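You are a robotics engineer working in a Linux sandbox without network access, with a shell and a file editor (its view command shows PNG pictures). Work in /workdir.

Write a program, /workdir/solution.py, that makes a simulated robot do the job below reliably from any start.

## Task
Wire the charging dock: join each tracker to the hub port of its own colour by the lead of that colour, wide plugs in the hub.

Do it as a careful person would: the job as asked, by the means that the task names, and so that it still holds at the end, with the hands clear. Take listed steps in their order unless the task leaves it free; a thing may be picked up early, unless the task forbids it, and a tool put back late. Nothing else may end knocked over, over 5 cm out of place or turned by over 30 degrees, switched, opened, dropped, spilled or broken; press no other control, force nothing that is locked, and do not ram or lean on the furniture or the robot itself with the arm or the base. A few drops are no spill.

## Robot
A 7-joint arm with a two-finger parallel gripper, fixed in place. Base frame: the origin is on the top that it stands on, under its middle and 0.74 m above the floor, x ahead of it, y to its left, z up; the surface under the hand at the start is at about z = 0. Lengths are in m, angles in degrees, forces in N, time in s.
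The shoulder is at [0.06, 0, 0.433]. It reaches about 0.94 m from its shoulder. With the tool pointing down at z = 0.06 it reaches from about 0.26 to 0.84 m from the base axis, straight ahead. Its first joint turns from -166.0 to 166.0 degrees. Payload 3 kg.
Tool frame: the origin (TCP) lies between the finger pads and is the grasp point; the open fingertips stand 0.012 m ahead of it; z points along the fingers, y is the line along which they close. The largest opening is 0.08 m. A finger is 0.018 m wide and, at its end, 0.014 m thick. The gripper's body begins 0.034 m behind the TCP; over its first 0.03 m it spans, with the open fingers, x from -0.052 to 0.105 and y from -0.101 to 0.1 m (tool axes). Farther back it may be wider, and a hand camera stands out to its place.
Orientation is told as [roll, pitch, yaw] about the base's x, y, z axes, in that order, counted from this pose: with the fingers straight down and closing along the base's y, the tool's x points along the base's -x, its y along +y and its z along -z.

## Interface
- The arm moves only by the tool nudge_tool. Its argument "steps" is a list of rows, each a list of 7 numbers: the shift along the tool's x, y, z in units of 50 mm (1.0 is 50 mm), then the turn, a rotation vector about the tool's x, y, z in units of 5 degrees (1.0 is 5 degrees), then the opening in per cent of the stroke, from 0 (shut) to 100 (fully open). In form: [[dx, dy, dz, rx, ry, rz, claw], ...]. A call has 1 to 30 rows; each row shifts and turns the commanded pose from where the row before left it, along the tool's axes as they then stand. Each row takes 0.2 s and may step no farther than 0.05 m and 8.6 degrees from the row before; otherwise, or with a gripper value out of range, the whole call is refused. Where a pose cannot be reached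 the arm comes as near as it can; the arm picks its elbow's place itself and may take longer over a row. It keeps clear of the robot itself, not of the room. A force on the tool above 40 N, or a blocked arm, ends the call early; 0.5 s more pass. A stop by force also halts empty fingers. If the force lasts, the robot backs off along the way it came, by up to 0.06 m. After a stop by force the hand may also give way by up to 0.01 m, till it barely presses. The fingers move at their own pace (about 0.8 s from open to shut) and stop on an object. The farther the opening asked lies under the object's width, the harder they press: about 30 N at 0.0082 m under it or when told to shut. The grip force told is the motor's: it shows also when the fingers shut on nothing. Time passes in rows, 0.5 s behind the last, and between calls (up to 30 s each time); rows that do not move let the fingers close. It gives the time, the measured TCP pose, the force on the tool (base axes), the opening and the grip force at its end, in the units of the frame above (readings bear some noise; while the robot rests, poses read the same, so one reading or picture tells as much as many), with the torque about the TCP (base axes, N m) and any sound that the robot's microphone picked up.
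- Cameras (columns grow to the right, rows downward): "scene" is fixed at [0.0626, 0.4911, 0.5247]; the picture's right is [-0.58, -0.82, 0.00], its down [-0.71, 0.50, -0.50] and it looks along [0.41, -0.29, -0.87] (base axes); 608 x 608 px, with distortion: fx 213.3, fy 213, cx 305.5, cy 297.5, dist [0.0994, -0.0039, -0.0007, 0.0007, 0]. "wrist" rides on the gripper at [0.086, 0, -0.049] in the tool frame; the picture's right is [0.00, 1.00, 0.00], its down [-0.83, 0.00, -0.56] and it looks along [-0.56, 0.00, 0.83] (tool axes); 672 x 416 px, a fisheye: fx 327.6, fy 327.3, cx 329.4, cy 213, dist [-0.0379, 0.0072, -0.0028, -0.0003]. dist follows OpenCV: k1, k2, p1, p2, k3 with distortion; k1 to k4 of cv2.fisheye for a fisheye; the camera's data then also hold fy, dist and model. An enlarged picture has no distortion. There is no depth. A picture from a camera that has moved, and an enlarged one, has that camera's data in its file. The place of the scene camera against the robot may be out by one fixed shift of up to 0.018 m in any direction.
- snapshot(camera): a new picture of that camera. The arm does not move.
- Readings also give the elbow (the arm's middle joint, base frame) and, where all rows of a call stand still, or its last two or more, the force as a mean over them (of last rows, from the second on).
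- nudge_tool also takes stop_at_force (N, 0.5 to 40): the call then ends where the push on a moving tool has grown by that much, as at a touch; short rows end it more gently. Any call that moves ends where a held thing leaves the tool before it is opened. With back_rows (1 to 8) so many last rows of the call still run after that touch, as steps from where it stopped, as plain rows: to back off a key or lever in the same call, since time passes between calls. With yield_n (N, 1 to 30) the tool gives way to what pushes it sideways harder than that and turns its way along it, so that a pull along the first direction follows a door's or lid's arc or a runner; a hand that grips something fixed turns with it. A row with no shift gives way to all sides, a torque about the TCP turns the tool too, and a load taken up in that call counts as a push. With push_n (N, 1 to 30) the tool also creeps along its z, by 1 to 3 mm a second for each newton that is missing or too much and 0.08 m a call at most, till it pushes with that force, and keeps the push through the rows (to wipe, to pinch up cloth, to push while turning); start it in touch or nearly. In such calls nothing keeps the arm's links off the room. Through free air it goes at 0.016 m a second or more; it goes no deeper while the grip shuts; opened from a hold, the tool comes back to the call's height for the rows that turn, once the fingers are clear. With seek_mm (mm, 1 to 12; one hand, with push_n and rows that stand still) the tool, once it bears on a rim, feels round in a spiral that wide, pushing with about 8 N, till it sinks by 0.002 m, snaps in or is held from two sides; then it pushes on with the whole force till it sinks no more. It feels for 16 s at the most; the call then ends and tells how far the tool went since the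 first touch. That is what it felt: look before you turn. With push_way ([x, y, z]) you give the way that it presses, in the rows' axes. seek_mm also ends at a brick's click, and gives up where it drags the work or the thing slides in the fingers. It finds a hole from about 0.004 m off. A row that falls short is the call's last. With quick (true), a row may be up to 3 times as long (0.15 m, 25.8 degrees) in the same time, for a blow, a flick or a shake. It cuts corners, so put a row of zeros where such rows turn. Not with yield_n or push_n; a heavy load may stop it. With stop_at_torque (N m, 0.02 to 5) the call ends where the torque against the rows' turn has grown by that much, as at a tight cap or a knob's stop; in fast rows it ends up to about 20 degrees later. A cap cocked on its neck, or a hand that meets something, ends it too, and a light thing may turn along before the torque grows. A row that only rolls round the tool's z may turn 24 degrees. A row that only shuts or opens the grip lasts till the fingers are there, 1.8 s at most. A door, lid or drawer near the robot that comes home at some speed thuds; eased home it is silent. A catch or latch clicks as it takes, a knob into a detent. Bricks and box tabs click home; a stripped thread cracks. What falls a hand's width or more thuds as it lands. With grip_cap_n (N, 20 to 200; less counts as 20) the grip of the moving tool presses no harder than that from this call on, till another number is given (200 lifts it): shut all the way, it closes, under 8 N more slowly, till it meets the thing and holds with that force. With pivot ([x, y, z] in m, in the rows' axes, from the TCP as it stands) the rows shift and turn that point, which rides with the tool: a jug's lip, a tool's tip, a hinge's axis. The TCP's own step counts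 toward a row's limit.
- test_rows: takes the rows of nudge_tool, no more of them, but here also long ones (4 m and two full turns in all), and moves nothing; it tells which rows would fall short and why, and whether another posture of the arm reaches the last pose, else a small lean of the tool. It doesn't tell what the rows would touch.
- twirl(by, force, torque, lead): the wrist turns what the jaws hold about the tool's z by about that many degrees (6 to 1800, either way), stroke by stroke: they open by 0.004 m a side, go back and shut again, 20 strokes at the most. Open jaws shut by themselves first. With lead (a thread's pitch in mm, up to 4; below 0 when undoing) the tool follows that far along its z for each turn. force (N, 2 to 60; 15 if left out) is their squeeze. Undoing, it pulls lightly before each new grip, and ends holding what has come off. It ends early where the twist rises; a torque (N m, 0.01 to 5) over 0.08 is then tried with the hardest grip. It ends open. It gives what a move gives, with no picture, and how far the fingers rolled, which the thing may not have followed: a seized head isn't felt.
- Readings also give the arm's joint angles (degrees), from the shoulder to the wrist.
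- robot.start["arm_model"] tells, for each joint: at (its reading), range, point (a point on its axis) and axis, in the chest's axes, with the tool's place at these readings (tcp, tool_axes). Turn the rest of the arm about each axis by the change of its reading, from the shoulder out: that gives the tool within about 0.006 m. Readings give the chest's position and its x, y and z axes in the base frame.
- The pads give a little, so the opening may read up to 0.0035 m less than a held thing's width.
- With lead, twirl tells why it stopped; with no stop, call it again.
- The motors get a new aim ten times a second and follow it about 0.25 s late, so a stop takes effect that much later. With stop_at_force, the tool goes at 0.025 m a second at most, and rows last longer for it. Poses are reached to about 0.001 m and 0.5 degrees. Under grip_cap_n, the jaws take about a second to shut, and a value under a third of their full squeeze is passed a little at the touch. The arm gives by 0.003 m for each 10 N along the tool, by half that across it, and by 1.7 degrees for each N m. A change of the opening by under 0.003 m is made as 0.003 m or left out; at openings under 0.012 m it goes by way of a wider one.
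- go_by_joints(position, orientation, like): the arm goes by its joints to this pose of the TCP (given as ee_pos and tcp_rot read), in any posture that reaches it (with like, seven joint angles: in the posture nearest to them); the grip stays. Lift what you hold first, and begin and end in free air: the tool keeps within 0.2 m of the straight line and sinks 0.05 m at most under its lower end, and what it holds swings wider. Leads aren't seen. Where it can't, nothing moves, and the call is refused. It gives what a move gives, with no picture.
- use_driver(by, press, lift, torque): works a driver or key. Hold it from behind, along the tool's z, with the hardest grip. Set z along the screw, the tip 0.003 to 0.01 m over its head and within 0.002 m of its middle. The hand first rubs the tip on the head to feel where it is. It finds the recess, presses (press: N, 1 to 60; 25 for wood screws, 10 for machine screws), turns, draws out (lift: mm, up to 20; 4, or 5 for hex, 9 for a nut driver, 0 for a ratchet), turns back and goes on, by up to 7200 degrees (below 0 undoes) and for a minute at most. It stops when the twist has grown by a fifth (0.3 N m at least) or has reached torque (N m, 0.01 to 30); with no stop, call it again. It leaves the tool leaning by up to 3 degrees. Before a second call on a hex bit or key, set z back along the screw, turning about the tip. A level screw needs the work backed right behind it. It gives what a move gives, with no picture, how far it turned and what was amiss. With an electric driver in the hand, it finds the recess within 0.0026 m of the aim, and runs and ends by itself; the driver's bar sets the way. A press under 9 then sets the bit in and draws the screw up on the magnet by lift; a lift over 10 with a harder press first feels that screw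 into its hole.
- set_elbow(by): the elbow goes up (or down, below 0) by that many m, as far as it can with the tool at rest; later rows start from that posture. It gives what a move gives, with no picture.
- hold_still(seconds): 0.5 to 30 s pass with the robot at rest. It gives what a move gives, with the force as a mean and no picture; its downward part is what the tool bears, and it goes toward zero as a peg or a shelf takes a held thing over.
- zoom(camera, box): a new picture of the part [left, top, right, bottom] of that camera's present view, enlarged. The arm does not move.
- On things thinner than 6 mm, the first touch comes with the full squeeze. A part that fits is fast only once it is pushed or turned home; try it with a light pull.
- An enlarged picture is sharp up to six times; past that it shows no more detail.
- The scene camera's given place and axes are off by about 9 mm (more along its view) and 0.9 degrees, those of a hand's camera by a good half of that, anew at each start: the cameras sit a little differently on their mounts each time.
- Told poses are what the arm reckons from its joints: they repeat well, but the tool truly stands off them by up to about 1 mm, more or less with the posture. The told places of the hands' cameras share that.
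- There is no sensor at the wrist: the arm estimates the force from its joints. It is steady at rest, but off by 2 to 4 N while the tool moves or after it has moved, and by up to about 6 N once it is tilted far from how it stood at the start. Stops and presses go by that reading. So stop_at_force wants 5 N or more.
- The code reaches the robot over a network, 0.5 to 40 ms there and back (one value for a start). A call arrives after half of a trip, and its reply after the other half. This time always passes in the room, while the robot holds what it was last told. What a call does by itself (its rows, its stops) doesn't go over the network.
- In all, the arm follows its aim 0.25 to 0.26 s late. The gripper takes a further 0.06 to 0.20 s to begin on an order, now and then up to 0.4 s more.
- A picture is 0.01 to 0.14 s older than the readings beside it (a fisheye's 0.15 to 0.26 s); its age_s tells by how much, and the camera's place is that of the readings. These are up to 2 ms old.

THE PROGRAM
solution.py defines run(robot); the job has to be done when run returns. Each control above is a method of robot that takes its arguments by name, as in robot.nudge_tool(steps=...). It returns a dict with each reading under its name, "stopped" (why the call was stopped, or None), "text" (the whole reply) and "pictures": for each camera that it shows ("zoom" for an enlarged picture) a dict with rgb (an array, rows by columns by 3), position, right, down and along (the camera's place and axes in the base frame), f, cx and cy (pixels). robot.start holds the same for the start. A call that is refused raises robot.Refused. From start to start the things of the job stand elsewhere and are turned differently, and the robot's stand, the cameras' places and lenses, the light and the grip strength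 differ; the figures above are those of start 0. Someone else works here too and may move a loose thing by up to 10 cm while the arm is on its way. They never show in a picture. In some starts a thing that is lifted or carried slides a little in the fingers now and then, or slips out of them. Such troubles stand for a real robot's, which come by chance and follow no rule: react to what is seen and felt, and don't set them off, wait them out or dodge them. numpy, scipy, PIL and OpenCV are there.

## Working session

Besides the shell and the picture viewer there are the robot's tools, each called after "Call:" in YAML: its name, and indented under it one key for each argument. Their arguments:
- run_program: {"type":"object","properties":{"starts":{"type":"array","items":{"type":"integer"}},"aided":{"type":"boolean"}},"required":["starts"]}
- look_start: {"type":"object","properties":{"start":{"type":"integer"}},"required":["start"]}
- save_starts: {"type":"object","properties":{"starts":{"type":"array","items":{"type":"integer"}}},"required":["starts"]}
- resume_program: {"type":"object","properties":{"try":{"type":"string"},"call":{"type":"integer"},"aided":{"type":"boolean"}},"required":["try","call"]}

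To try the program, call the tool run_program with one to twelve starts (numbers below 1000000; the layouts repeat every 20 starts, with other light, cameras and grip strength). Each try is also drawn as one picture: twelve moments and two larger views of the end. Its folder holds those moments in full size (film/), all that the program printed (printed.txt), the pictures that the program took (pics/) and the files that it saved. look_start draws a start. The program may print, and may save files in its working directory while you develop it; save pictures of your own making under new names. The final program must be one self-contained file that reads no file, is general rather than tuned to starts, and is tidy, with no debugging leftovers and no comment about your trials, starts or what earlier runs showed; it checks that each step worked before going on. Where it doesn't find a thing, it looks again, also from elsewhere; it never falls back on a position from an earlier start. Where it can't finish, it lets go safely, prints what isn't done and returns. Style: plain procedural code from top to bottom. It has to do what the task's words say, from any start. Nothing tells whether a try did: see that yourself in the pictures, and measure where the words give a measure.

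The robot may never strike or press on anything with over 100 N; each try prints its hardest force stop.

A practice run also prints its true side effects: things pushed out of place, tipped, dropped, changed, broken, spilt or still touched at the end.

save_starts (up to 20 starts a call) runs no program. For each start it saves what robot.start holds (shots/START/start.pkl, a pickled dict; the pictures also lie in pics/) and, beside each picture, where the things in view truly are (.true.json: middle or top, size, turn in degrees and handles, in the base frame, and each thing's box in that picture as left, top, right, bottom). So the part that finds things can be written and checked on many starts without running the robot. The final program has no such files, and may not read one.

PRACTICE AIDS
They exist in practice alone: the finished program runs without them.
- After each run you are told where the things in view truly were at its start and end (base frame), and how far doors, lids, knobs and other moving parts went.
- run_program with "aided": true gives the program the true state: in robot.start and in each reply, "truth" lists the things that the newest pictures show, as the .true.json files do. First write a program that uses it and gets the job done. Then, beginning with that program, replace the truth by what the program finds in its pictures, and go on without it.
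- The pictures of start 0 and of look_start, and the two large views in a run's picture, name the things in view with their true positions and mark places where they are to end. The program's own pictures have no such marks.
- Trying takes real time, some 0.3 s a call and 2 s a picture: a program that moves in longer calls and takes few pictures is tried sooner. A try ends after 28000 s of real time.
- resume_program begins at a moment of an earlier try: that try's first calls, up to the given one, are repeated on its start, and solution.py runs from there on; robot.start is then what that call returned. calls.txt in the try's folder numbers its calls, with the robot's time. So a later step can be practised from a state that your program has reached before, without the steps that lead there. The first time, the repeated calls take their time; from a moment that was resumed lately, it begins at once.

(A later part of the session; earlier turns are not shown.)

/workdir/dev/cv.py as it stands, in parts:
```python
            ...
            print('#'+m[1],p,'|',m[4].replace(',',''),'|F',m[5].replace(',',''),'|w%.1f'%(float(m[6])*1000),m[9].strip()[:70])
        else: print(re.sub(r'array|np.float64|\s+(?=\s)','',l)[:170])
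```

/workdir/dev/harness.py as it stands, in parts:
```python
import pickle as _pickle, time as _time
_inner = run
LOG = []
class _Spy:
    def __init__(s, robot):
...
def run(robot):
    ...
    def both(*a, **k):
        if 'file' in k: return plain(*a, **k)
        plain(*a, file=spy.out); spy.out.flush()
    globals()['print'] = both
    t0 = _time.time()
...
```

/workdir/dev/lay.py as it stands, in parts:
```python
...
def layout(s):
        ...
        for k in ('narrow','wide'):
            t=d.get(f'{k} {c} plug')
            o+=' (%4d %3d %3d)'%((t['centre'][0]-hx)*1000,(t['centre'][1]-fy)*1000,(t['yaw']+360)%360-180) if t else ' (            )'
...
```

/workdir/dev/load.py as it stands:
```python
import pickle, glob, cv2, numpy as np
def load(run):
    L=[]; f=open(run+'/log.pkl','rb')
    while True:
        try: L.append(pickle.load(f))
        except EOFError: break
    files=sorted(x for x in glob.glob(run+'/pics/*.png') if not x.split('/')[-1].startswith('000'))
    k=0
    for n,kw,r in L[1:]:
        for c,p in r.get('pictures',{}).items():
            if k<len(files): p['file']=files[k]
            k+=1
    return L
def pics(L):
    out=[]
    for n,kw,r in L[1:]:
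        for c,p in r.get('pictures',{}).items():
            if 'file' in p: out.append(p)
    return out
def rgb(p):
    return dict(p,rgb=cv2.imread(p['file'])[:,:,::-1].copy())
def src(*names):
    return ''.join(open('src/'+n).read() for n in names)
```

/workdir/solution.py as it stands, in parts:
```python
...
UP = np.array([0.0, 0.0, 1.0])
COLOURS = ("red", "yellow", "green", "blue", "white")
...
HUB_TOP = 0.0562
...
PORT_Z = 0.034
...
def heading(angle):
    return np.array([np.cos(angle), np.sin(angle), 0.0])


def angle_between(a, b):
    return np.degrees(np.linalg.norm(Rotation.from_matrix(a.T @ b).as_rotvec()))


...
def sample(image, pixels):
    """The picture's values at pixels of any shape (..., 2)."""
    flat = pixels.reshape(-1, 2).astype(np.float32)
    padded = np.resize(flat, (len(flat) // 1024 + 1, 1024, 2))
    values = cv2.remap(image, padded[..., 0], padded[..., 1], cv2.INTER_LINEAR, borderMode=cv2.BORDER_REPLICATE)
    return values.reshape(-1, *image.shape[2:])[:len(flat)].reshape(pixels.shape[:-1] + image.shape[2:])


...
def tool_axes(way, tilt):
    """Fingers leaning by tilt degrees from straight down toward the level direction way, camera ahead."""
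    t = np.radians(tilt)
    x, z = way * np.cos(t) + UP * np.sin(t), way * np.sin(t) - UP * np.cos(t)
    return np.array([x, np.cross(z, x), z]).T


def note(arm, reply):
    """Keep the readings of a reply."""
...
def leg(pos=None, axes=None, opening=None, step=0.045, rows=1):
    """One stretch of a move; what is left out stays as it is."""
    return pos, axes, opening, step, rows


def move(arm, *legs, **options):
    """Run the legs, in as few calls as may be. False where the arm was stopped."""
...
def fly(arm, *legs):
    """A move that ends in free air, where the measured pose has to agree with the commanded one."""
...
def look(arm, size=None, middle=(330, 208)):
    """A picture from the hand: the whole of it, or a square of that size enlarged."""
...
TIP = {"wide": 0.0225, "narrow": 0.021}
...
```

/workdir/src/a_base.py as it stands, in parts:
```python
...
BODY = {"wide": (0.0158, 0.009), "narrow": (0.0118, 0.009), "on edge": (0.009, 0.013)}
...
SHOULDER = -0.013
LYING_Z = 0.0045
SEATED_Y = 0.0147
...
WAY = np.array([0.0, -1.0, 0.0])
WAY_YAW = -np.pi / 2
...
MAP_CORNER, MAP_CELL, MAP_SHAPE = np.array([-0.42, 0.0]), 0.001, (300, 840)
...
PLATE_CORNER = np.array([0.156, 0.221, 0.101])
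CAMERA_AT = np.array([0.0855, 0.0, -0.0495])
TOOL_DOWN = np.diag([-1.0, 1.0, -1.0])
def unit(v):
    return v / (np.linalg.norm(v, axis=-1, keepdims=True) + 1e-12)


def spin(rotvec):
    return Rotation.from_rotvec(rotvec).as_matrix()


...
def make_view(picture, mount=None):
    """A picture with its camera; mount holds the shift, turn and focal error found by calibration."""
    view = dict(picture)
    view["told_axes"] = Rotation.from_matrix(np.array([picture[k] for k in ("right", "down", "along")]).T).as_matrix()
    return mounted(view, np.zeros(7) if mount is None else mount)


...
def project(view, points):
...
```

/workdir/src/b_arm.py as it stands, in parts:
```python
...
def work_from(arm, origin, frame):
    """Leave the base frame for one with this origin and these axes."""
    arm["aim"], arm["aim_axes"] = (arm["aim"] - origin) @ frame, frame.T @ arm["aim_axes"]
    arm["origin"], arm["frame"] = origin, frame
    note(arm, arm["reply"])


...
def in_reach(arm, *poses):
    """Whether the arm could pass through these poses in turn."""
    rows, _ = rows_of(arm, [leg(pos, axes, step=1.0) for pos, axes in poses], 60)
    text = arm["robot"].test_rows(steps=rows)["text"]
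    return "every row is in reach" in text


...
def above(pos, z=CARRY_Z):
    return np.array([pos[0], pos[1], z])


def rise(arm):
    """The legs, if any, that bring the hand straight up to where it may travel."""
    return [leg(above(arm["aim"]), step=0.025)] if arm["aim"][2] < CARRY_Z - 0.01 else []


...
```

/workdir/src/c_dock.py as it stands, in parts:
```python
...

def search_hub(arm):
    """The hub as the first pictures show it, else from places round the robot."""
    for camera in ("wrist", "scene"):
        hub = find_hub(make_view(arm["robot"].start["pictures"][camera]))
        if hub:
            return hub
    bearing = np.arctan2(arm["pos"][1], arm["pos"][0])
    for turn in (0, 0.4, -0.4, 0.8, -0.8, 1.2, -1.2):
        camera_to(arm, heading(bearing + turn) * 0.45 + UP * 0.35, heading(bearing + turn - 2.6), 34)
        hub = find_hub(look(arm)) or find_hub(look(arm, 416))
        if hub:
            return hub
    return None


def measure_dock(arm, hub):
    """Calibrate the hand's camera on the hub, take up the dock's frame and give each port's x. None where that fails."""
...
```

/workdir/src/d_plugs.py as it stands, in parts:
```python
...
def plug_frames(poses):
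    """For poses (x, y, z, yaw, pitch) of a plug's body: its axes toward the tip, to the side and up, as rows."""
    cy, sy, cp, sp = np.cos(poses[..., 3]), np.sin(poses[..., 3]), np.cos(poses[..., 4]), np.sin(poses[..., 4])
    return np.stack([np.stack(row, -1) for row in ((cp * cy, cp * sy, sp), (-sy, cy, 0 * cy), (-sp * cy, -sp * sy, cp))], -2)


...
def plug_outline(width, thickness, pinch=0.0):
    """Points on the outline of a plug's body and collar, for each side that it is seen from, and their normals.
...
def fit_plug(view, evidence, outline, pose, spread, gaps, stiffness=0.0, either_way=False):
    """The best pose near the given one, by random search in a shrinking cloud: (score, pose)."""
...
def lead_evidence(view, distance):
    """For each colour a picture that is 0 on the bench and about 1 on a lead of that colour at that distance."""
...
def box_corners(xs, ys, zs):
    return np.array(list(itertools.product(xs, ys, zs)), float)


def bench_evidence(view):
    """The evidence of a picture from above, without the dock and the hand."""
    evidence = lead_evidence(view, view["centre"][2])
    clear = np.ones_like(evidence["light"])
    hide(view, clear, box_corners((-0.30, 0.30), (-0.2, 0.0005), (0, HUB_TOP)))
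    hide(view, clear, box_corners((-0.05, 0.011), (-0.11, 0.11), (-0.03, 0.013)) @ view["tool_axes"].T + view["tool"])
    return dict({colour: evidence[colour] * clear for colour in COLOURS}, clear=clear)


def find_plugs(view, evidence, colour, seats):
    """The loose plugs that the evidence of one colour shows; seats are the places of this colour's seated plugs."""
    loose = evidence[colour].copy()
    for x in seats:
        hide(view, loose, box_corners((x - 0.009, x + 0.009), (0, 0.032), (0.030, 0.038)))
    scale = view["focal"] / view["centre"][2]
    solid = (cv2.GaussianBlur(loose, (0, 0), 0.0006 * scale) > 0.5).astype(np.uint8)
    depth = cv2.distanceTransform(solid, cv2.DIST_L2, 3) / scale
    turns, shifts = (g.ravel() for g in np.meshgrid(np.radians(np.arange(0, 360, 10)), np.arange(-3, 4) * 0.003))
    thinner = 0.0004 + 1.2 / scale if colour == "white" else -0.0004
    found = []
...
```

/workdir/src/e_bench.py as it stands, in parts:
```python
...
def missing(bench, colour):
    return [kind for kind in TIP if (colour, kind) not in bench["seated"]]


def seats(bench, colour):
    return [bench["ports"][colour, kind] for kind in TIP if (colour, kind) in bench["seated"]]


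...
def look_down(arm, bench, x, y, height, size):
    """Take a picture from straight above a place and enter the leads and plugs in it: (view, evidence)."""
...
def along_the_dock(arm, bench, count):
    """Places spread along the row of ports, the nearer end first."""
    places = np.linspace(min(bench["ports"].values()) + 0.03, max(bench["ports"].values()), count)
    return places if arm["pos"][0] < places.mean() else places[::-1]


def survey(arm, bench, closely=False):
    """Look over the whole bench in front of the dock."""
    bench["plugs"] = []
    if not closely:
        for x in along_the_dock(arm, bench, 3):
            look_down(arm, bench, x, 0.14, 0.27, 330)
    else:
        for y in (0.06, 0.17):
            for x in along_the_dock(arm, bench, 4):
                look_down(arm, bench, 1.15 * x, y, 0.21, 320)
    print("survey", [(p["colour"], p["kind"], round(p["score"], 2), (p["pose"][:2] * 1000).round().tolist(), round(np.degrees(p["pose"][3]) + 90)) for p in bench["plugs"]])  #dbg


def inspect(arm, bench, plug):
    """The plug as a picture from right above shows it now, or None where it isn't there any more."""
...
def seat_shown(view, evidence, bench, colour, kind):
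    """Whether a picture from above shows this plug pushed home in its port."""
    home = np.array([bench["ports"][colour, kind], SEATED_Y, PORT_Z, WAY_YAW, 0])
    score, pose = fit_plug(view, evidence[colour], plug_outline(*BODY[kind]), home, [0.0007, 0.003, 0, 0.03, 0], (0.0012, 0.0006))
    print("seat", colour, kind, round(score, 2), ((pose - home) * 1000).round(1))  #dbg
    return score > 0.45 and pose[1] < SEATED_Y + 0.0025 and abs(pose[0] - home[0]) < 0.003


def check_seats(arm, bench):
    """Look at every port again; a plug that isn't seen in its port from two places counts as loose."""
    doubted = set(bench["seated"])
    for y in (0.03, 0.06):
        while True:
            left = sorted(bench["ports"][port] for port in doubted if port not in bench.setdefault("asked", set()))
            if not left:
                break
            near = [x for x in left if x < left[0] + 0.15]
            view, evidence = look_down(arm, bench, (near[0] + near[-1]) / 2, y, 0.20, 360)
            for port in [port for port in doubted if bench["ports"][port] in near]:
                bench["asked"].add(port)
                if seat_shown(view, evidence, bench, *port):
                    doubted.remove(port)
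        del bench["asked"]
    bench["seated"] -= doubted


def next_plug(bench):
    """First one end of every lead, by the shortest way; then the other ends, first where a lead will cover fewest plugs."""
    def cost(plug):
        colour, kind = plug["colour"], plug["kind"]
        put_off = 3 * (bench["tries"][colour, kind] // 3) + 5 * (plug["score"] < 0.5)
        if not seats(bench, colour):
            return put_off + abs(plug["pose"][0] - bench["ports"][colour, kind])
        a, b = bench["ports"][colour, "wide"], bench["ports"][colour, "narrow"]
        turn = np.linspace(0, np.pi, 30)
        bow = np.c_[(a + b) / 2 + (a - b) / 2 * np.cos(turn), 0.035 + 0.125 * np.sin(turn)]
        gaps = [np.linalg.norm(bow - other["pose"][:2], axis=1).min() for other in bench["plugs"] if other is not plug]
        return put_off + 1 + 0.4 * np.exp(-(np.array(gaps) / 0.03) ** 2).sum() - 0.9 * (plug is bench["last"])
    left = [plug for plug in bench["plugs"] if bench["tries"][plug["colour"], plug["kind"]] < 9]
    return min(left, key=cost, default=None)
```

```bash
cd /workdir && python3 - <<'E'
s=open('src/e_bench.py').read()
old=s[s.index("def check_seats"):s.index("def next_plug")]
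new='''def check_seats(arm, bench):
    """Look at every port again; a plug that isn't seen in its port from either of two places counts as loose."""
    doubted = set(bench["seated"])
    for y in (0.03, 0.065):
        places = along_the_dock(arm, bench, 3)
        for x in places:
            near = [port for port in doubted if places[np.abs(places - bench["ports"][port]).argmin()] == x]
            if near:
                view, evidence = look_down(arm, bench, x, y, 0.22, 380)
                doubted -= {port for port in near if seat_shown(view, evidence, bench, *port)}
    bench["seated"] -= doubted


'''
s=s.replace(old,new).replace('(plug is bench["last"])','((colour, kind) == bench["last"])')
open('src/e_bench.py','w').write(s)
E
cat > src/f_grip.py <<'E'


# ---------------------------------------------------------------- choosing a grip

def fingertip(tilt):
    """For a tilt: how far the fingertips' heel and toe stand ahead of the TCP, and the TCP's height with the heel on the bench."""
    s, c = np.sin(np.radians(tilt)), np.cos(np.radians(tilt))
    return 0.012 * s - 0.009 * c, 0.012 * s + 0.009 * c, 0.012 * c + 0.009 * s


def hand_points(pos, axes, opening):
    """The lowest corners of the hand, its camera and its fingers, with a little to spare."""
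    body = [(x * side, y, z) for x, z in ((0.021, -0.032), (0.03, -0.06)) for side in (-1, 1) for y in np.linspace(-0.104, 0.104, 15)]
    camera = [(x, y, z) for x, z in ((0.07, -0.056), (0.099, -0.038), (0.108, -0.055)) for y in (-0.024, 0, 0.024)]
    fingers = [(x, side * (opening / 2 + y), z) for x in (-0.01, 0, 0.01) for side in (-1, 1)
               for y, z in ((0, 0.012), (0.007, 0.012), (0.0155, 0.012), (0.021, -0.012))]
    return np.array(body + camera + fingers) @ axes.T + pos


def hand_clear(arm, bench, pos, axes, opening):
    """Whether the hand can come straight down to this pose past the dock, the seated plugs and the robot's plate."""
    points = hand_points(pos, axes, opening)
    x, y, z = points.T
    hit = (np.abs(x) < 0.305) & (((y < 0.001) & (z < HUB_TOP + 0.001)) | ((y < 0.007) & (z < 0.008)))
    for port in bench["seated"]:
        half = np.where(y < SEATED_Y - SHOULDER, BODY[port[1]][0] / 2, 0.004)
        hit |= (np.abs(x - bench["ports"][port]) < half + 0.0005) & (y < 0.038) & (z < PORT_Z + 0.006)
    return not (hit | (points @ arm["frame"].T + arm["origin"] < PLATE_CORNER).all(1)).any()


def beyond_the_dock(pos, axes):
    """How far the hand reaches out low past the ends of the dock, where other things stand."""
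    x, _, z = hand_points(pos, axes, 0.02).T
    return max(0.0, np.abs(x[z < 0.12]).max(initial=0) - 0.38)


def grip_options(plug):
    """Ways to take a plug, as rows: TCP's place along it, tilt, turn against it, run-in, opening, suits a port, price.

    With a run-in the fingers land that much nearer the tip and sweep back, pushing leads off the plug."""
    width = BODY["on edge" if plug["on edge"] else plug["kind"]][0]
    holds = [(toe - fingertip(tilt)[1], tilt, turn, run_in, True, price)
             for tilt, toe, price in ((14, 0.008, 0), (14, 0.003, 0.1), (25, 0.009, 0.05), (35, 0.009, 0.3), (43, 0.009, 0.7))
             for turn in range(-30, 31, 10) for run_in in (0, 0.011, 0.021, 0.031)]
    holds += [(SHOULDER - 0.0017 - fingertip(7)[1], 7, turn, run_in, True, 0.5)
              for turn in (-8, 0, 8) for run_in in (-0.002, 0, 0.012, 0.024, 0.036, 0.048)]
    if plug["on edge"]:
        holds = []
    holds += [(place, tilt, turn + reverse, 0, False, 2.5 + reverse / 180 + abs(place + 0.006) * 15 + tilt / 100)
              for place in (-0.028, -0.018, -0.006, 0.006, 0.016) for tilt in (7, 25, 40)
              for turn in range(-45, 46, 15) for reverse in (0, 180)]
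    options = []
    for place, tilt, turn, run_in, suits, price in holds:
        askew = np.radians(abs((turn + 90) % 180 - 90))
        foremost = place + run_in + (fingertip(tilt)[1] if turn < 90 else 0.009) + 0.02 * np.sin(askew)
        opening = (width if foremost > SHOULDER - 0.003 else 0.006) / np.cos(askew) + 0.026 * np.tan(askew) + 0.0065
        price += 4 * askew ** 2 + (0.2 + 8 * run_in if run_in > 0 else 0)
        options.append((place, tilt, np.radians(turn), run_in, opening, suits, price))
    return np.array(options)


def clutter_round(bench, plug):
    """Where the map shows other leads and plugs round a plug: places along and across it, and which of them are thick."""
    along, across = np.meshgrid(np.arange(-60, 66) * MAP_CELL, np.arange(-42, 43) * MAP_CELL)
    frame = plug_frames(plug["pose"])
    places = plug["pose"][:2] + along[..., None] * frame[0, :2] + across[..., None] * frame[1, :2]
    layers = {colour: sample(bench["map"][colour], (places - MAP_CORNER) / MAP_CELL) > 0.5 for colour in COLOURS}
    half = np.where(along > SHOULDER - 0.002, 0.0105, 0.006 + 0.25 * np.maximum(-0.022 - along, 0))
    layers[plug["colour"]] &= (np.abs(across) > half) | (along > 0.025)
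    layers["white"] &= (np.abs(across) > 0.008) | (np.abs(along - 0.018) > 0.007)
    thick = np.zeros_like(layers["white"])
    for layer in layers.values():
        thick |= cv2.morphologyEx(layer.astype(np.uint8), cv2.MORPH_OPEN, np.ones((6, 6), np.uint8)) > 0
    for other in bench["plugs"]:
        if other is not plug:
            a, b = np.moveaxis((places - other["pose"][:2]) @ plug_frames(other["pose"])[:2, :2].T, -1, 0)
            thick |= (np.abs(a - 0.016) < 0.006) & (np.abs(b) < 0.005)
    taken = thick | np.any(list(layers.values()), 0)
    return along[taken], across[taken], thick[taken]


def clutter_prices(bench, plug, options):
    """For each option, how badly other leads lie between and under the fingers, or across the plug ahead of them."""
    along, across, thick = clutter_round(bench, plug)
    place, tilt, turn, run_in, opening = options.T[:5, :, None]
    heel, toe, _ = fingertip(tilt)
    slope = np.tan(np.radians(tilt))
    x = (along - place - run_in) * np.cos(turn) + across * np.sin(turn)
    y = np.abs(across * np.cos(turn) - (along - place - run_in) * np.sin(turn)) - opening / 2
    level_with = (x > heel - 0.002 - 0.005 * slope) & (x < toe + 0.001)
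    between, under = level_with & (y < 0.001), level_with & (y >= 0.001) & (y < 0.0155)
    swept = ~level_with & (x > heel - run_in - 0.002) & (x < toe) & (y < 0.0155)
    hooked = (along > place + run_in + toe) & (along < 0.022) & (np.abs(across) < 0.005)
    thin_price = 0.06 * between + 0.015 * (under & (x < heel + 0.004 / slope)) + 0.003 * swept + 0.025 * hooked
    return np.where(thick, 0.12 * (between | under) + 0.02 * swept + 0.04 * hooked, thin_price).sum(1)


def seated_pose(bench, plug, place, tilt):
    """The tool's pose with the plug home in its port, held at that place along it and with that tilt."""
    x = bench["ports"][plug["colour"], plug["kind"]]
    return np.array([x, SEATED_Y - place, PORT_Z - LYING_Z + fingertip(tilt)[2] + 0.001]), tool_axes(WAY, tilt)


def plan_grip(arm, bench, plug):
    """The cheapest grip that the hand has room for and the arm can reach; after failures, chance brings in others."""
    options = grip_options(plug)
    tries = bench["tries"][plug["colour"], plug["kind"]]
    clutter = clutter_prices(bench, plug, options)
    prices = options[:, 6] + clutter + 0.5 * max(tries - 1, 0) * np.random.default_rng(tries).random(len(options))
    middle, yaw = plug["pose"][:3], plug["pose"][3]
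    grips = []
    for index in np.argsort(prices):
        place, tilt, turn, run_in, opening, suits, _ = options[index]
        axes = tool_axes(heading(yaw + turn), tilt)
        pos = above(middle + heading(yaw) * place, fingertip(tilt)[2] + 0.001)
        landing = pos + heading(yaw) * run_in
        width = BODY[plug["kind"]][0] if place + fingertip(tilt)[1] > SHOULDER else 0.005
        if hand_clear(arm, bench, landing, axes, opening) and hand_clear(arm, bench, pos, axes, opening) \
                and (not suits or hand_clear(arm, bench, *seated_pose(bench, plug, place, tilt), width)):
            grips.append({"pos": pos, "landing": landing, "axes": axes, "opening": opening, "place": place, "tilt": tilt,
                          "reversed": abs(turn) > np.pi / 2, "suits": bool(suits),
                          "dbg": (options[index].round(3).tolist(), round(clutter[index], 2)),  #dbg
                          "price": prices[index] + 15 * beyond_the_dock(landing, axes)})
            if len(grips) == 60:
                break
    refused = []
    for grip in sorted(grips, key=lambda g: g["price"]):
        if any(angle_between(grip["axes"], axes) < 4 for axes in refused):
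            continue
        path = [(above(grip["landing"]), grip["axes"]), (grip["pos"], grip["axes"]), (above(grip["pos"]), grip["axes"])]
        if grip["suits"]:
            home, axes = seated_pose(bench, plug, grip["place"], grip["tilt"])
            path += [(above(home - 0.04 * WAY), axes), (home, axes)]
        if in_reach(arm, *path):
            print("grip", grip["dbg"], round(grip["price"], 2), "refused", len(refused))  #dbg
            return grip
        refused.append(grip["axes"])
    return None
E
cat > src/g_run.py <<'E'


# ---------------------------------------------------------------- handling plugs

def let_go(arm):
    """Open just enough, and draw the fingers straight up."""
    move(arm, leg(opening=max(arm["width"] + 0.004, 0.012)))
    fly(arm, leg(arm["aim"] + 0.014 * UP, step=0.007), leg(above(arm["aim"]), step=0.025))


def come_down(arm, pos, axes, opening=None):
    """Lower the hand to a pose on the bench, feeling its way over the last part. Gives the height that is left."""
    hover = pos + 0.04 * UP if not beyond_the_dock(pos, axes) else above(pos)
    if not fly(arm, *rise(arm), leg(above(pos), axes, opening, step=0.035), leg(hover, step=0.02)):
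        return np.inf
    move(arm, leg(pos, step=0.005), stop_at_force=7)
    return arm["pos"][2] - pos[2]


def take(arm, bench, plug, grip):
    """Close the fingers on a plug. False, with the hand up again, where they hold nothing or too much."""
    left = come_down(arm, grip["landing"], grip["axes"], grip["opening"])
    if left < (0.0045 if bench["tries"][plug["colour"], plug["kind"]] < 3 else 0.014):
        if np.linalg.norm(grip["landing"] - grip["pos"]) > 0.001:
            move(arm, leg(grip["pos"] + UP * max(left, 0), grip["axes"], step=0.005), stop_at_force=12)
        move(arm, leg(opening=0))
        if 0.002 < arm["width"] < max(BODY[kind][0] for kind in missing(bench, plug["colour"])) + 0.0005:
            return True
        move(arm, leg(opening=grip["opening"]))
    print("take failed", round(left * 1000, 1), arm["width"])  #dbg
    fly(arm, leg(above(arm["aim"]), step=0.02))
    return False


def put_down(arm, bench, plug, grip, height):
    """Lay the held plug on a free part of the bench, pointing at the dock as nearly as the arm can turn it."""
    colour = plug["colour"]
    taken = np.max([layer * (0.4 if name == colour else 1) for name, layer in bench["map"].items()], 0)
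    crowd = cv2.blur(taken, (56, 60))
    port = bench["ports"][colour, plug["kind"]]
    spots = []
    for x, y, turn in itertools.product(np.arange(-0.26, 0.23, 0.015), (0.06, 0.08, 0.10, 0.12), (0, -0.5, 0.5, -1, 1)):
        if all(np.hypot(x - seat, y) < 0.26 for seat in seats(bench, colour)):
            price = 30 * sample(crowd, (np.array([[x, y + 0.005]]) - MAP_CORNER) / MAP_CELL)[0] + 2 * abs(turn) \
                + 6 * np.hypot(x - arm["pos"][0], y - arm["pos"][1]) + 3 * abs(x - port)
            spots.append((price, np.array([x, y, height]), WAY_YAW + turn))
    pos, axes = above(grip["pos"], height), grip["axes"]
    refused = set()
    for _, spot, yaw in sorted(spots, key=lambda s: s[0]):
        to, to_axes = spot + heading(yaw) * grip["place"], tool_axes(heading(yaw + np.pi * grip["reversed"]), grip["tilt"])
        next_grip = above(spot + 0.02 * -WAY, 0.014), tool_axes(WAY, 7)
        if yaw in refused or not (hand_clear(arm, bench, to, to_axes, 0.022) and hand_clear(arm, bench, *next_grip, 0.022)):
            continue
        if in_reach(arm, (above(arm["aim"]), arm["aim_axes"]), (above(to), to_axes), (to, to_axes)):
            pos, axes = to, to_axes
            plug = dict(plug, pose=np.r_[spot[:2], LYING_Z, yaw, 0])
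            break
        refused.add(yaw)
    print("put down", (plug["pose"] * 1000).round())  #dbg
    come_down(arm, pos, axes)
    let_go(arm)
    bench["plugs"].append(plug)


def see_in_hand(arm, bench, plug, expected):
    """The kind and pose of the held plug, which should be near the expected pose. None where no picture shows it."""
    view = look(arm, 200, (330, 290))
    white = plug["colour"] == "white"
    evidence = lead_evidence(view, 0.085)["light" if white else plug["colour"]]
    fits = []
    for kind in missing(bench, plug["colour"]):
        outline = plug_outline(*BODY[kind], 0.0004 * (arm["width"] > 0.009))
        gaps = (0.002, 0.001, 0.0005, 0.0003)
        score, level = fit_plug(view, evidence, outline, expected, [0.0015, 0.005, 0, 0.05, 0], gaps, 0.002, white)
        free_score, free = fit_plug(view, evidence, outline, level, [0.001, 0.004, 0.004, 0.04, 0.15], gaps, 0.004, white)
        pitch = free[4] - level[4]
        moved = abs(pitch) > 0.075 or abs(free[2] - level[2] + TIP[kind] * pitch) > 0.003
        print("in hand", kind, round(score, 2), ((level - expected) * 1000).round(1), round(free_score, 2), ((free - expected) * 1000).round(1), moved)  #dbg
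        fits.append((max(score, free_score), kind, free if moved and free_score > score else level))
    score, kind, pose = max(fits, key=lambda fit: fit[0])
    return (kind, pose) if score > 0.6 else None


def push_home(arm, seated_at):
    """From just before the port, feel the plug in and press till it latches; seated_at is where the TCP would then be."""
    move(arm, leg(rows=3), push_n=25, seek_mm=3.5, push_way=(arm["aim_axes"].T @ WAY).tolist())
    arm["aim"], arm["aim_axes"] = arm["pos"], arm["axes"]
    short = arm["pos"][1] - seated_at[1]
    print("seek", arm["heard"], round(short * 1000, 1), arm["reply"].get("the tool went since the first touch"))  #dbg
    if "snap" in arm["heard"]:
        return True
    if short > 0.005:
        return False
    move(arm, leg(arm["pos"] + 0.02 * WAY, step=0.004), stop_at_force=35)
    snapped = "snap" in arm["heard"]
    move(arm, leg(np.array([arm["pos"][0], max(arm["pos"][1], seated_at[1]), arm["pos"][2]]), step=0.006))
    return snapped or not move(arm, leg(arm["aim"] - 0.008 * WAY, step=0.002), stop_at_force=6)


def plug_in(arm, bench, plug, grip, height):
    """Carry the held plug to its port and push it home. Gives its kind if it latched, else None."""
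    home, axes = seated_pose(bench, plug, grip["place"], grip["tilt"])
    hover = above(home - 0.04 * WAY)
    if not fly(arm, leg(above(arm["aim"]), step=0.02), leg(hover, axes, step=0.03), leg()):
        return None
    expected = np.r_[arm["pos"] - WAY * grip["place"] + UP * (LYING_Z - height), WAY_YAW, 0]
    for _ in range(3):
        seen = see_in_hand(arm, bench, plug, expected)
        if seen is None:
            return None
        kind, pose = seen
        if arm["width"] > BODY[kind][0] + 0.0005:
            return None
        # The turn that levels the plug and points it into the port, and where that leaves its middle from the TCP.
        turn = plug_frames(np.r_[0, 0, 0, WAY_YAW, 0]).T @ plug_frames(pose)
        offset, axes = turn @ (pose[:3] - arm["pos"]), turn @ arm["axes"]
        home = np.array([bench["ports"][plug["colour"], kind], SEATED_Y, PORT_Z]) - offset
        if not hand_clear(arm, bench, home, axes, arm["width"]):
            return None
        before = home - WAY * (TIP[kind] - SEATED_Y + 0.0025)
        if not fly(arm, leg(before - 0.006 * WAY + 0.02 * UP, axes, step=0.02), leg(before - 0.004 * WAY, step=0.008), leg(before)):
            if arm["width"] < 0.002:
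                return None
        elif push_home(arm, home):
            return kind
        hover = above(home - 0.04 * WAY)
        fly(arm, leg(before - 0.004 * WAY, axes, step=0.006), leg(hover, step=0.02), leg())
        expected = np.r_[arm["pos"] + offset, WAY_YAW, 0]
    return None


def handle(arm, bench, plug):
    """One try at a plug: into its port if it can be held for that, else to a better place on the bench."""
    plug = inspect(arm, bench, plug)
    if plug is None:
        return
    colour = plug["colour"]
    bench["last"] = colour, plug["kind"]
    bench["tries"][bench["last"]] += 1
    print("=====", colour, plug["kind"], round(plug["score"], 2), (plug["pose"][:2] * 1000).round(1), round(np.degrees(plug["pose"][3]) + 90), plug["on edge"], round(plug["wideness"], 2))  #dbg
    grip = plan_grip(arm, bench, plug)
    if grip is None or not take(arm, bench, plug, grip):
        return
    bench["plugs"] = [other for other in bench["plugs"] if other is not plug]
    height = arm["pos"][2]
    kind = plug_in(arm, bench, plug, grip, height) if grip["suits"] else None
    if kind:
        let_go(arm)
        bench["seated"].add((colour, kind))
        view, evidence = look_down(arm, bench, bench["ports"][colour, kind], 0.06, 0.21, 380)
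        if not seat_shown(view, evidence, bench, colour, kind):
            bench["seated"].remove((colour, kind))
    elif arm["width"] > 0.002:
        put_down(arm, bench, plug, grip, height)
    else:
        let_go(arm)


def find_ports(arm):
    """The ports' places, measured anew where the first pictures of the dock don't agree."""
    for afresh in (False, True, True):
        hub = search_hub(arm, afresh)
        ports = hub and measure_dock(arm, hub)
        if ports:
            return ports
    return None


def run(robot):
    arm = {"robot": robot, "mount": np.zeros(7), "opening": 0.08, "origin": np.zeros(3), "frame": np.eye(3)}
    note(arm, robot.start)
    ports = find_ports(arm)
    if ports is None:
        print("Not done: the dock's ports were not found, so no lead is plugged in.")
        return
    print(ports)  #dbg
    bench = {"ports": ports, "seated": set(), "plugs": [], "tries": dict.fromkeys(ports, 0), "last": None,
             "map": {colour: np.zeros(MAP_SHAPE, np.float32) for colour in COLOURS}}
    arm["opening"] = 0.022
    survey(arm, bench)
    surveys = 0
    for _ in range(45):
        if len(bench["seated"]) == len(ports):
            check_seats(arm, bench)
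            if len(bench["seated"]) == len(ports):
                break
        if len(bench["plugs"]) + len(bench["seated"]) < len(ports) and surveys == 0 or next_plug(bench) is None:
            if surveys == 2:
                break
            survey(arm, bench, closely=surveys > 0)
            surveys += 1
        plug = next_plug(bench)
        if plug is not None:
            seated = len(bench["seated"])
            handle(arm, bench, plug)
            if len(bench["seated"]) > seated:
                surveys = 0
        if arm["reply"]["t"] > LIMIT: break  #dbg
    fly(arm, *rise(arm), leg(np.array([0.0, 0.15, 0.18]), tool_axes(WAY, 30)))
    look(arm)  #dbg
    left = [f"{kind} {colour}" for colour, kind in ports if (colour, kind) not in bench["seated"]]
    print("Not done: these plugs are not in their ports: " + ", ".join(left) if left else "All five leads are plugged in.")
LIMIT = 300  #dbg
E
python3 - <<'E'
s=open('/workdir/src/c_dock.py').read()
s=s.replace('''def search_hub(arm):
    """The hub as the first pictures show it, else from places round the robot."""
    for camera in ("wrist", "scene"):''','''def search_hub(arm, afresh):
    """The hub as the first pictures show it, else, or when asked afresh, from places round the robot."""
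    for camera in () if afresh else ("wrist", "scene"):''')
open('/workdir/src/c_dock.py','w').write(s)
E
cat > dev/mk.sh <<'E'
#!/bin/bash
cd /workdir; cat src/[a-z]_*.py "$@" dev/harness.py > solution.py; python3 -m py_compile solution.py && wc -l solution.py
E
dev/mk.sh; python3 -m pyflakes solution.py 2>&1 | head
```

```text
1081 solution.py
python3.13: No module named pyflakes
```

```bash
cd /workdir && cat > dev/stub.py <<'E'
import sys,glob,time; sys.path.insert(0,'dev')
from lay import layout
import numpy as np
exec(''.join(open(f).read() for f in sorted(glob.glob('src/[a-z]_*.py'))))
PORTS={('green','wide'):-0.058,('red','wide'):-0.029,('yellow','wide'):0,('white','wide'):0.029,('blue','wide'):0.058,('green','narrow'):-0.262,('white','narrow'):-0.19,('blue','narrow'):-0.118,('red','narrow'):0.118,('yellow','narrow'):0.19}
RGB={'red':(220,50,45),'yellow':(230,200,30),'green':(40,160,50),'blue':(40,100,220),'white':(235,235,235)}
CAX=np.array([[0.0,1.0,0.0],[-0.8274,0.0,-0.5616],[-0.5616,0.0,0.8274]]).T
class R:
    Refused=Exception
    def __init__(s,n,spin_=0):
        d,hx,fy,_=layout(n); s.o=np.array([hx,fy,0]); s.p=np.array([0.3,0.38,0.2]); s.A=tool_axes(WAY,30); s.w=0.08; s.t=0; s.held=None
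        s.P={}
        rg=np.random.default_rng(n)
        for c,k in PORTS:
            t=d[f'{k} {c} plug']; s.P[c,k]=np.r_[t['centre'][:2],0.0045,np.radians(t['yaw']+90)+spin_*rg.normal(),0]
        s.start=s.rep()
    def rep(s,**k):
        return dict(dict(t=round(s.t,1),ee_pos=s.p.tolist(),tcp_rot=Rotation.from_matrix(s.A@TOOL_DOWN).as_euler('xyz',degrees=True).tolist(),force=[0,0,0],gripper_width=s.w,stopped=None,text=''),**k)
    def test_rows(s,steps): return {'text':'every row is in reach'}
    def upd(s):
        if s.held:
            k,r,d=s.held; v=s.A@d; s.P[k]=np.r_[s.p+s.A@r,np.arctan2(v[1],v[0]),np.arcsin(v[2])]
    def nudge_tool(s,steps,**o):
        assert 1<=len(steps)<=30
        s.t+=0.5
        if 'seek_mm' in o:
            k=s.held[0]; e=s.P[k][:3]-s.o-[PORTS[k],SEATED_Y,PORT_Z]; print('   stub seek err',(e*1000).round(1),np.degrees(s.P[k][3:]).round(1)); s.p=s.p-e; s.upd(); s.t+=3
            return s.rep(heard='snap',stopped='it sank')
        for r in steps:
            r=np.array(r); assert np.linalg.norm(r[:3])<=1.0001 and np.linalg.norm(r[3:6])*5<=8.6 and 0<=r[6]<=100.001,r
            s.p=s.p+s.A@r[:3]*0.05; s.A=s.A@spin(np.radians(r[3:6]*5)); s.t+=0.2; s.upd(); w=r[6]*0.0008
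            if w>0.001: s.w=w; s.held=None
            elif not s.held:
                s.w=0.0; s.t+=0.8
                for k,p in s.P.items():
                    q=(p[:3]-s.p)@s.A; F=plug_frames(p); a=(s.p-p[:3])@F[0]
                    if abs((s.p-p[:3])@F[1])<0.008 and -0.035<a<0.025 and s.p[2]<0.025:
                        h=unit(s.A[:,0]*[1,1,0]); h=h*np.sign(h@F[0]); m=above(s.p-h*a,0.0045)
                        s.held=(k,s.A.T@(m-s.p),s.A.T@h); s.w=BODY[k[1]][0]-0.0006 if a>-0.022 else 0.0046; s.upd()
        return s.rep()
    def snapshot(s,camera): return {'pictures':{'wrist':s.zoom(camera,[128,0,544,416])['pictures']['zoom']}}
    def zoom(s,camera,box):
        A=s.A@CAX; dx,dy=((box[0]+box[2])/2-330)/327,((box[1]+box[3])/2-213)/327; A=A@spin(np.array([-dy,dx,0]))
        pic=dict(position=s.p+s.A@CAMERA_AT,right=A[:,0],down=A[:,1],along=A[:,2],f=336/np.tan((box[2]-box[0])/2/327),cx=335.5,cy=335.5,rgb=np.full((672,672,3),150,np.uint8))
        v=make_view(pic)
        for (c,k),p in s.P.items():
            W=BODY[k][0]/2
            for q,col in ((box_corners((0.013,TIP[k]),(-W+.002,W-.002),(-.001,.001)),(90,90,90)),(box_corners((-0.15,-0.02),(-.0016,.0016),(0,)),RGB[c]),(np.array([[-.013,.0034,0],[-.013,-.0034,0],[-.022,.0024,0],[-.022,-.0024,0]]),RGB[c]),(box_corners((-0.013,0.013),(-W,W),(-.0037,.0037)),RGB[c])):
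                Q=q@plug_frames(p)+p[:3]
                if (((Q-v['centre'])@v['axes'][:,2])>0.01).all(): cv2.fillConvexPoly(pic['rgb'],cv2.convexHull(np.clip(project(v,Q)*16,-9e4,9e4).astype(np.int32)),col,cv2.LINE_AA,4)
        return {'pictures':{'zoom':pic}}
r=R(int(sys.argv[1]),float(sys.argv[2]) if len(sys.argv)>2 else 0)
def find_ports(arm): work_from(arm,r.o,np.eye(3)); return dict(PORTS)
np.set_printoptions(suppress=True,linewidth=170)
t0=time.time(); run(r); print('sim',r.t,'cpu',time.time()-t0)
E
python3 dev/stub.py 8 2>&1 | sed 's/np.float64//g' | cut -c1-200
```

```text
{('green', 'wide'): -0.058, ('red', 'wide'): -0.029, ('yellow', 'wide'): 0, ('white', 'wide'): 0.029, ('blue', 'wide'): 0.058, ('green', 'narrow'): -0.262, ('white', 'narrow'): -0.19, ('blue', 'narrow
survey [('red', 'wide', 0.7, [144.0, 151.0], 370), ('red', 'narrow', 0.7, [85.0, 143.0], 370), ('yellow', 'wide', 0.7, [22.0, 116.0], 355), ('yellow', 'narrow', 0.7, [-37.0, 122.0], 355), ('green', 'w
===== yellow wide 1.0 [ 22. 116.] 355 False 0.27
grip ([-0.004, 25.0, 0.0, 0.031, 0.022, 1.0, 0.498], (1.03)) 1.53 refused 0
in hand wide 0.81 [-0.   0.2 -0.  -1.2  0. ] 1.0 [  0.   -2.6   3.1  -0.8 -87.9] True
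in hand narrow 0.37 [0.1 0.2 0.  3.4 0. ] 0.56 [ -0.   -3.4   4.5   0.5 -38.3] True
   stub seek err [-0.  12.6 -3.3] [-90.   5.]
seek snap -2.3 None
seat yellow wide 0.68 [0.  0.4 0.  2.8 0. ]
===== red narrow 1.0 [ 85. 143.] 370 False -0.48
grip ([-0.025, 7.0, 0.0, -0.002, 0.012, 1.0, 0.5], (1.29)) 1.79 refused 0
in hand wide 0.37 [-1.9 -2.4 -0.  -2.3  0. ] 0.47 [  -1.7    0.3   -2.    14.7 -267.1] True
in hand narrow 0.75 [ 0.   0.1 -0.   0.1  0. ] 1.0 [   0.    -1.8    0.7   -2.6 -145.8] True
   stub seek err [-0.   9.5 -1. ] [-89.8   8.4]
seek snap -1.7 None
seat red narrow 0.66 [-0.   0.3 -0.   0.4  0. ]
===== blue narrow 1.0 [-177.  126.] 343 False -0.55
grip ([-0.004, 14.0, 0.0, 0.0, 0.018, 1.0, 0.0], (0.0)) 0.0 refused 0
in hand wide 0.4 [ -1.6  -2.4  -0.  -29.8   0. ] 0.54 [  -1.6   -0.1   -0.9  -21.1 -310.7] True
in hand narrow 0.75 [-0.1  0.1 -0.  -2.   0. ] 0.94 [ -0.   -4.1   3.2  -4.4 -94.9] True
   stub seek err [ 0.  11.6 -3.5] [-89.7   5.4]
seek snap -3.8 None
seat blue narrow 0.68 [-0.   0.4  0.   0.3  0. ]
===== white narrow 0.96 [-285.    43.1] 381 False -0.43
grip ([-0.005, 35.0, 0.0, 0.0, 0.018, 1.0, 0.3], (0.0)) 0.68 refused 0
in hand wide 0.49 [-0.1 -0.8  0.  -3.8  0. ] 0.62 [  -0.7   -0.    -2.1  -38.9 -201.3] True
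in hand narrow 1.1 [ 0.  -0.5  0.   2.1  0. ] 1.1 [  0.   -2.    3.9  -0.  -34.6] True
   stub seek err [-0.   9.6 -3.9] [-90.   2.]
seek snap -1.8 None
seat white narrow 0.68 [0.  0.5 0.  0.1 0. ]
===== green wide 1.0 [97.  40.9] 363 False 0.39
grip ([-0.025, 7.0, 0.0, -0.002, 0.012, 1.0, 0.5], (0.0)) 0.5 refused 0
in hand wide 0.62 [-0.   0.2 -0.   0.6  0. ] 0.87 [   0.    -1.3    0.2   -2.  -151.8] True
in hand narrow 0.44 [ 0.7  0.2  0.  31.4  0. ] 0.84 [-0.6 -8.6  9.6 -9.8 98. ] True
   stub seek err [-0.  11.7 -0.4] [-89.9   8.7]
seek snap -1.4 None
seat green wide 0.65 [-0.   0.2 -0.   0.8  0. ]
===== red wide 1.0 [144.  150.9] 370 False 0.37
grip ([-0.025, 7.0, 0.0, -0.002, 0.012, 1.0, 0.5], (0.0)) 0.5 refused 0
in hand wide 0.67 [ 0.  -0.1  0.  -6.5  0. ] 0.9 [  -0.    -1.7    0.6    3.8 -150. ] True
   stub seek err [ 0.  11.9 -0.9] [-90.2   8.6]
seek snap -1.6 None
seat red wide 0.65 [-0.   0.2  0.  -7.4  0. ]
===== yellow narrow 1.0 [-37. 122.] 355 False -0.5
grip ([-0.005, 35.0, 0.0, 0.031, 0.018, 1.0, 0.748], (2.4)) 3.15 refused 0
in hand narrow 1.0 [ 0.1 -0.4  0.   1.3  0. ] 1.0 [ -0.   -1.8   3.7   0.1 -20.7] True
   stub seek err [-0.1  8.3 -0. ] [-90.1   0. ]
seek snap -0.5 None
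seat yellow narrow 0.68 [-0.   0.5  0.  -2.4  0. ]
===== green narrow 1.0 [37. 39.] 363 False -0.52
grip ([-0.004, 14.0, 0.0, 0.0, 0.018, 1.0, 0.0], (0.0)) 0.0 refused 0
in hand narrow 0.75 [-0.   0.1 -0.  -1.   0. ] 0.94 [   0.    -3.6    2.5   -1.4 -108.2] True
   stub seek err [-0.  11.1 -2.9] [-89.9   6.2]
seek snap -3.3 None
seat green narrow 0.68 [0.  0.4 0.  0.5 0. ]
===== blue wide 0.88 [-120.  107.] 343 False 0.32
grip ([-0.004, 14.0, 0.0, 0.0, 0.022, 1.0, 0.0], (0.0)) 0.0 refused 0
in hand wide 0.75 [-0.   0.2  0.   0.8  0. ] 0.97 [   0.    -3.4    2.3   -1.7 -119.6] True
   stub seek err [-0.  13.4 -2.7] [-89.9   6.9]
seek snap -3.1 None
seat blue wide 0.67 [-0.   0.3 -0.   1.9  0. ]
===== white wide 0.98 [-228.    63.1] 381 False 0.46
grip ([-0.006, 40.0, 0.0, 0.0, 0.022, 0.0, 2.9], (0.0)) 2.9 refused 0
put down [ -215.   120.     4. -1571.     0.]
===== white wide 0.99 [-215.   119.9] 360 False 0.45
grip ([-0.025, 7.0, 0.0, -0.002, 0.012, 1.0, 0.5], (0.0)) 0.73 refused 0
in hand wide 0.83 [ 0.   0.2 -0.  -0.6  0. ] 1.1 [   0.    -1.6    0.6   -1.4 -139. ] True
   stub seek err [-0.  11.8 -0.8] [-89.9   8. ]
seek snap -1.5 None
seat white wide 0.67 [-0.   0.3  0.  -1.1  0. ]
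seat yellow narrow 0.74 [-0.   3.8 -0.  -1.4  0. ]
seat red narrow 0.74 [  0.3   3.8   0.  -51.7   0. ]
seat blue wide 0.74 [-0.1  1.2  0.  45.6  0. ]
seat red wide 0.75 [ 0.1  0.7  0.  -4.7  0. ]
seat green wide 0.75 [  0.1   0.8   0.  -20.6   0. ]
seat yellow wide 0.77 [-0.1  0.8  0.   4.5  0. ]
seat white wide 0.74 [-0.1  0.8  0.  31.   0. ]
seat blue narrow 0.73 [  0.2   3.8   0.  -47.2   0. ]
seat white narrow 0.75 [-0.   3.8  0.   9.1  0. ]
seat green narrow 0.75 [  0.1   3.5  -0.  -15.9   0. ]
seat white narrow 0.61 [ 0.1  0.5 -0.   5.4  0. ]
seat green narrow 0.62 [ -0.    0.3   0.  -10.1   0. ]
seat blue narrow 0.59 [  0.    0.5   0.  -46.3   0. ]
seat yellow narrow 0.66 [0.  0.7 0.  1.3 0. ]
seat red narrow 0.59 [  0.    0.5   0.  -50.7   0. ]
All five leads are plugged in.
sim 216.399999999998 cpu 20.454155683517456
```

```bash
cd /workdir && python3 - <<'E'
s=open('src/d_plugs.py').read()
s=s.replace('''    """The evidence of a picture from above, without the dock and the hand."""''','''    """The evidence of a picture from above; its layer clear is 0 where the dock or the hand hides the bench."""''')
s=s.replace('''    return dict({colour: evidence[colour] * clear for colour in COLOURS}, clear=clear)''','''    return dict(evidence, clear=clear)''')
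s=s.replace('loose = evidence[colour].copy()','loose = evidence[colour] * evidence["clear"]')
open('src/d_plugs.py','w').write(s)
s=open('src/e_bench.py').read()
s=s.replace('''            return put_off + abs(plug["pose"][0] - bench["ports"][colour, kind])''','''            options = grip_options(plug)
            trouble = min(3, (options[:, 6] + clutter_prices(bench, plug, options)).min())
            return put_off + abs(plug["pose"][0] - bench["ports"][colour, kind]) + 0.05 * trouble''')
s=s.replace('round(np.degrees(p["pose"][3]) + 90))','round((np.degrees(p["pose"][3]) + 270) % 360 - 180))').replace('round(p["score"], 2), (p["pose"][:2] * 1000).round().tolist()','round(p["score"], 2), *(p["pose"][:2] * 1000).round().astype(int).tolist()').replace('(p["colour"], p["kind"], round','(p["colour"][0] + p["kind"][0], round')
open('src/e_bench.py','w').write(s)
s=open('src/g_run.py').read()
s=s.replace('round(np.degrees(plug["pose"][3]) + 90)','round((np.degrees(plug["pose"][3]) + 270) % 360 - 180)')
s=s.replace('''        if len(bench["plugs"]) + len(bench["seated"]) < len(ports) and surveys == 0 or next_plug(bench) is None:
            if surveys == 2:
                break
            survey(arm, bench, closely=surveys > 0)
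            surveys += 1
        plug = next_plug(bench)
        if plug is not None:
''','''        if len(bench["plugs"]) + len(bench["seated"]) < len(ports) and surveys == 0:
            survey(arm, bench)
            surveys += 1
        plug = next_plug(bench)
        if plug is None:
            if surveys > 2:
                break
            survey(arm, bench, closely=surveys > 0)
            surveys += 1
        else:
''')
open('src/g_run.py','w').write(s)
s=open('dev/harness.py').read()
s=s.replace("_inner = run\n","_inner = run\nnp.set_printoptions(suppress=True, linewidth=200, legacy='1.25')\n")
s=s.replace("plain(*a, file=spy.out); spy.out.flush()","plain(*a, file=spy.out); spy.out.flush()\n        if str(a[0]).startswith(('Not', 'All')): plain(*a)")
open('dev/harness.py','w').write(s)
E
python3 dev/stub.py 0 0.8 2>&1 | sed 's/np.float64//g' | cut -c1-200 | grep -v "in hand\|seek" ; dev/mk.sh
```

```text
{('green', 'wide'): -0.058, ('red', 'wide'): -0.029, ('yellow', 'wide'): 0, ('white', 'wide'): 0.029, ('blue', 'wide'): 0.058, ('green', 'narrow'): -0.262, ('white', 'narrow'): -0.19, ('blue', 'narrow
survey [('rw', 0.7, 243, 93, -28), ('rn', 0.7, 188, 117, -54), ('yw', 0.7, 142, 23, 2), ('yn', 0.7, 89, 51, -85), ('gw', 0.7, -11, 75, 23), ('gn', 0.7, -70, 65, 31), ('bw', 0.96, -133, 108, -31), ('bn
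===== green wide 1.0 [-11.   74.9] 23 False 0.44
grip ([-0.004, 14.0, 0.0, 0.0, 0.022, 1.0, 0.0], (0.0)) 0.0 refused 0
seat green wide 1.0 [ 0.  -0.1  0.   0.5  0. ]
===== blue narrow 1.0 [-180.  112.] 35 False -0.41
grip ([-0.004, 14.0, 0.0, 0.0, 0.018, 1.0, 0.0], (0.0)) 0.0 refused 0
seat blue narrow 0.98 [ 0.  -0.1  0.   4.5  0. ]
===== red narrow 1.0 [188. 117.] -54 False -0.55
grip ([-0.004, 14.0, 0.0, 0.0, 0.018, 1.0, 0.0], (0.0)) 0.0 refused 0
seat red narrow 0.99 [ 0.  -0.1  0.   2.5  0. ]
===== yellow narrow 1.0 [89. 51.] -85 False -0.41
===== yellow narrow 1.0 [89. 51.] -85 False -0.42
===== yellow narrow 1.0 [89.1 51. ] -85 False -0.5
===== white narrow 0.96 [-295.2   53.1] 65 False -0.43
grip ([-0.004, 14.0, 0.0, 0.0, 0.018, 1.0, 0.0], (0.0)) 0.03 refused 0
seat white narrow 0.99 [0.  0.  0.  1.8 0. ]
===== yellow wide 1.0 [142.   22.9] 2 False 0.44
grip ([-0.025, 7.0, -0.14, 0.0, 0.026, 1.0, 0.578], (3.46)) 4.04 refused 0
seat yellow wide 1.0 [ 0.  -0.1  0.   1.2  0. ]
===== white wide 0.98 [-235.   57.] 10 False 0.45
grip ([-0.025, 7.0, 0.0, -0.002, 0.012, 1.0, 0.5], (0.0)) 0.5 refused 0
seat white wide 1.0 [ 0.  -0.   0.   3.5  0. ]
===== green narrow 0.99 [-70.1  65. ] 30 False -0.56
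grip ([-0.004, 25.0, 0.0, 0.0, 0.018, 1.0, 0.05], (0.9)) 0.95 refused 0
seat green narrow 0.99 [ 0.  -0.   0.  -0.6  0. ]
===== blue wide 1.0 [-133.  108.] -31 False 0.43
grip ([-0.025, 7.0, 0.0, -0.002, 0.012, 1.0, 0.5], (0.69)) 1.19 refused 0
seat blue wide 1.0 [ 0.  -0.1  0.  -0.4  0. ]
===== red wide 1.0 [243.  93.] -28 False 0.44
grip ([-0.025, 7.0, 0.0, 0.0, 0.022, 1.0, 0.5], (0.0)) 0.5 refused 0
seat red wide 1.0 [ 0.  -0.1  0.   0.4  0. ]
===== yellow narrow 1.0 [89. 51.] -85 False -0.41
===== yellow narrow 1.0 [89. 51.] -85 False -0.55
===== yellow narrow 1.0 [89. 51.] -85 False -0.47
===== yellow narrow 1.0 [89. 51.] -85 False -0.41
===== yellow narrow 1.0 [89. 51.] -85 False -0.42
===== yellow narrow 1.0 [89. 51.] -85 False -0.42
survey [('yn', 0.7, 89, 51, -85)]
survey [('yn', 0.7, 89, 51, -85)]
survey [('yn', 0.7, 89, 51, -85)]
Not done: these plugs are not in their ports: narrow yellow
sim 214.79999999999797 cpu 28.138816118240356
1088 solution.py
```

```bash
cd /workdir && python3 - <<'E'
s=open('src/g_run.py').read()
s=s.replace('''def see_in_hand(''','''def drag(arm, bench, plug):
    """Where the hand has no room for a grip: press the shut fingers on the plug and draw it away from the dock."""
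    middle, yaw = plug["pose"][:3], plug["pose"][3]
    for tilt, back, aside in itertools.product((12, 25, 40), (0.004, 0.009), (0, -0.012, 0.012)):
        heel, _, height = fingertip(tilt)
        axes = tool_axes(WAY, tilt)
        pos = above(middle - WAY * (heel + 0.004 - back) + [aside, 0, 0], height + 0.002)
        if hand_clear(arm, bench, pos + 0.006 * UP, axes, 0) and in_reach(arm, (above(pos), axes), (pos, axes)):
            if come_down(arm, pos, axes, 0) < 0.02:
                shift = np.array([-0.1 * pos[0], max(0.125 - middle[1], 0.03), 0])
                turn = np.clip((WAY_YAW - yaw + np.pi) % (2 * np.pi) - np.pi, -0.6, 0.6)
                move(arm, leg(arm["aim"] + 0.6 * shift, step=0.008), leg(arm["aim"] + shift, spin(turn * UP) @ axes, step=0.008),
                     push_n=6, push_way=(-axes.T @ UP).tolist())
                arm["aim"], arm["aim_axes"] = arm["pos"], arm["axes"]
                plug["pose"] = plug["pose"] + np.r_[shift, 0, 0]
            fly(arm, leg(above(arm["aim"]), opening=0.02, step=0.02))
            print("dragged", tilt, back, aside)  #dbg
            return


def see_in_hand(''')
s=s.replace('''    if grip is None or not take(arm, bench, plug, grip):
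        return
''','''    if grip is None:
        drag(arm, bench, plug)
        return
    if not take(arm, bench, plug, grip):
        return
''')
open('src/g_run.py','w').write(s)
E
python3 dev/stub.py 0 0.8 2>&1 | sed 's/np.float64//g' | cut -c1-200 | grep -A3 "yellow narrow" | head -12 ; dev/mk.sh
```

```text
===== yellow narrow 1.0 [89. 51.] -85 False -0.41
dragged 12 0.004 0
===== white narrow 0.96 [-295.1   53.1] 65 False -0.43
grip ([-0.004, 14.0, 0.0, 0.0, 0.018, 1.0, 0.0], (0.0)) 0.03 refused 0
--
===== yellow narrow 0.8 [ 79.1 119.8] 35 False -0.32
grip ([-0.004, 25.0, -0.175, 0.0, 0.023, 1.0, 0.172], (0.0)) 0.18 refused 0
in hand wide 0.31 [ 0.  -2.5  0.  -0.4  0. ] 0.4 [   0.    -0.3   -3.4    4.1 -260.2] True
in hand narrow 0.81 [ 0.  -0.8  0.   0.3  0. ] 1.0 [  0.   -3.8   3.6  -0.2 -64. ] False
--
seat yellow narrow 0.98 [ 0.  -0.   0.  -0.2  0. ]
===== yellow wide 1.0 [142.  23.] 2 False 0.44
1111 solution.py
```

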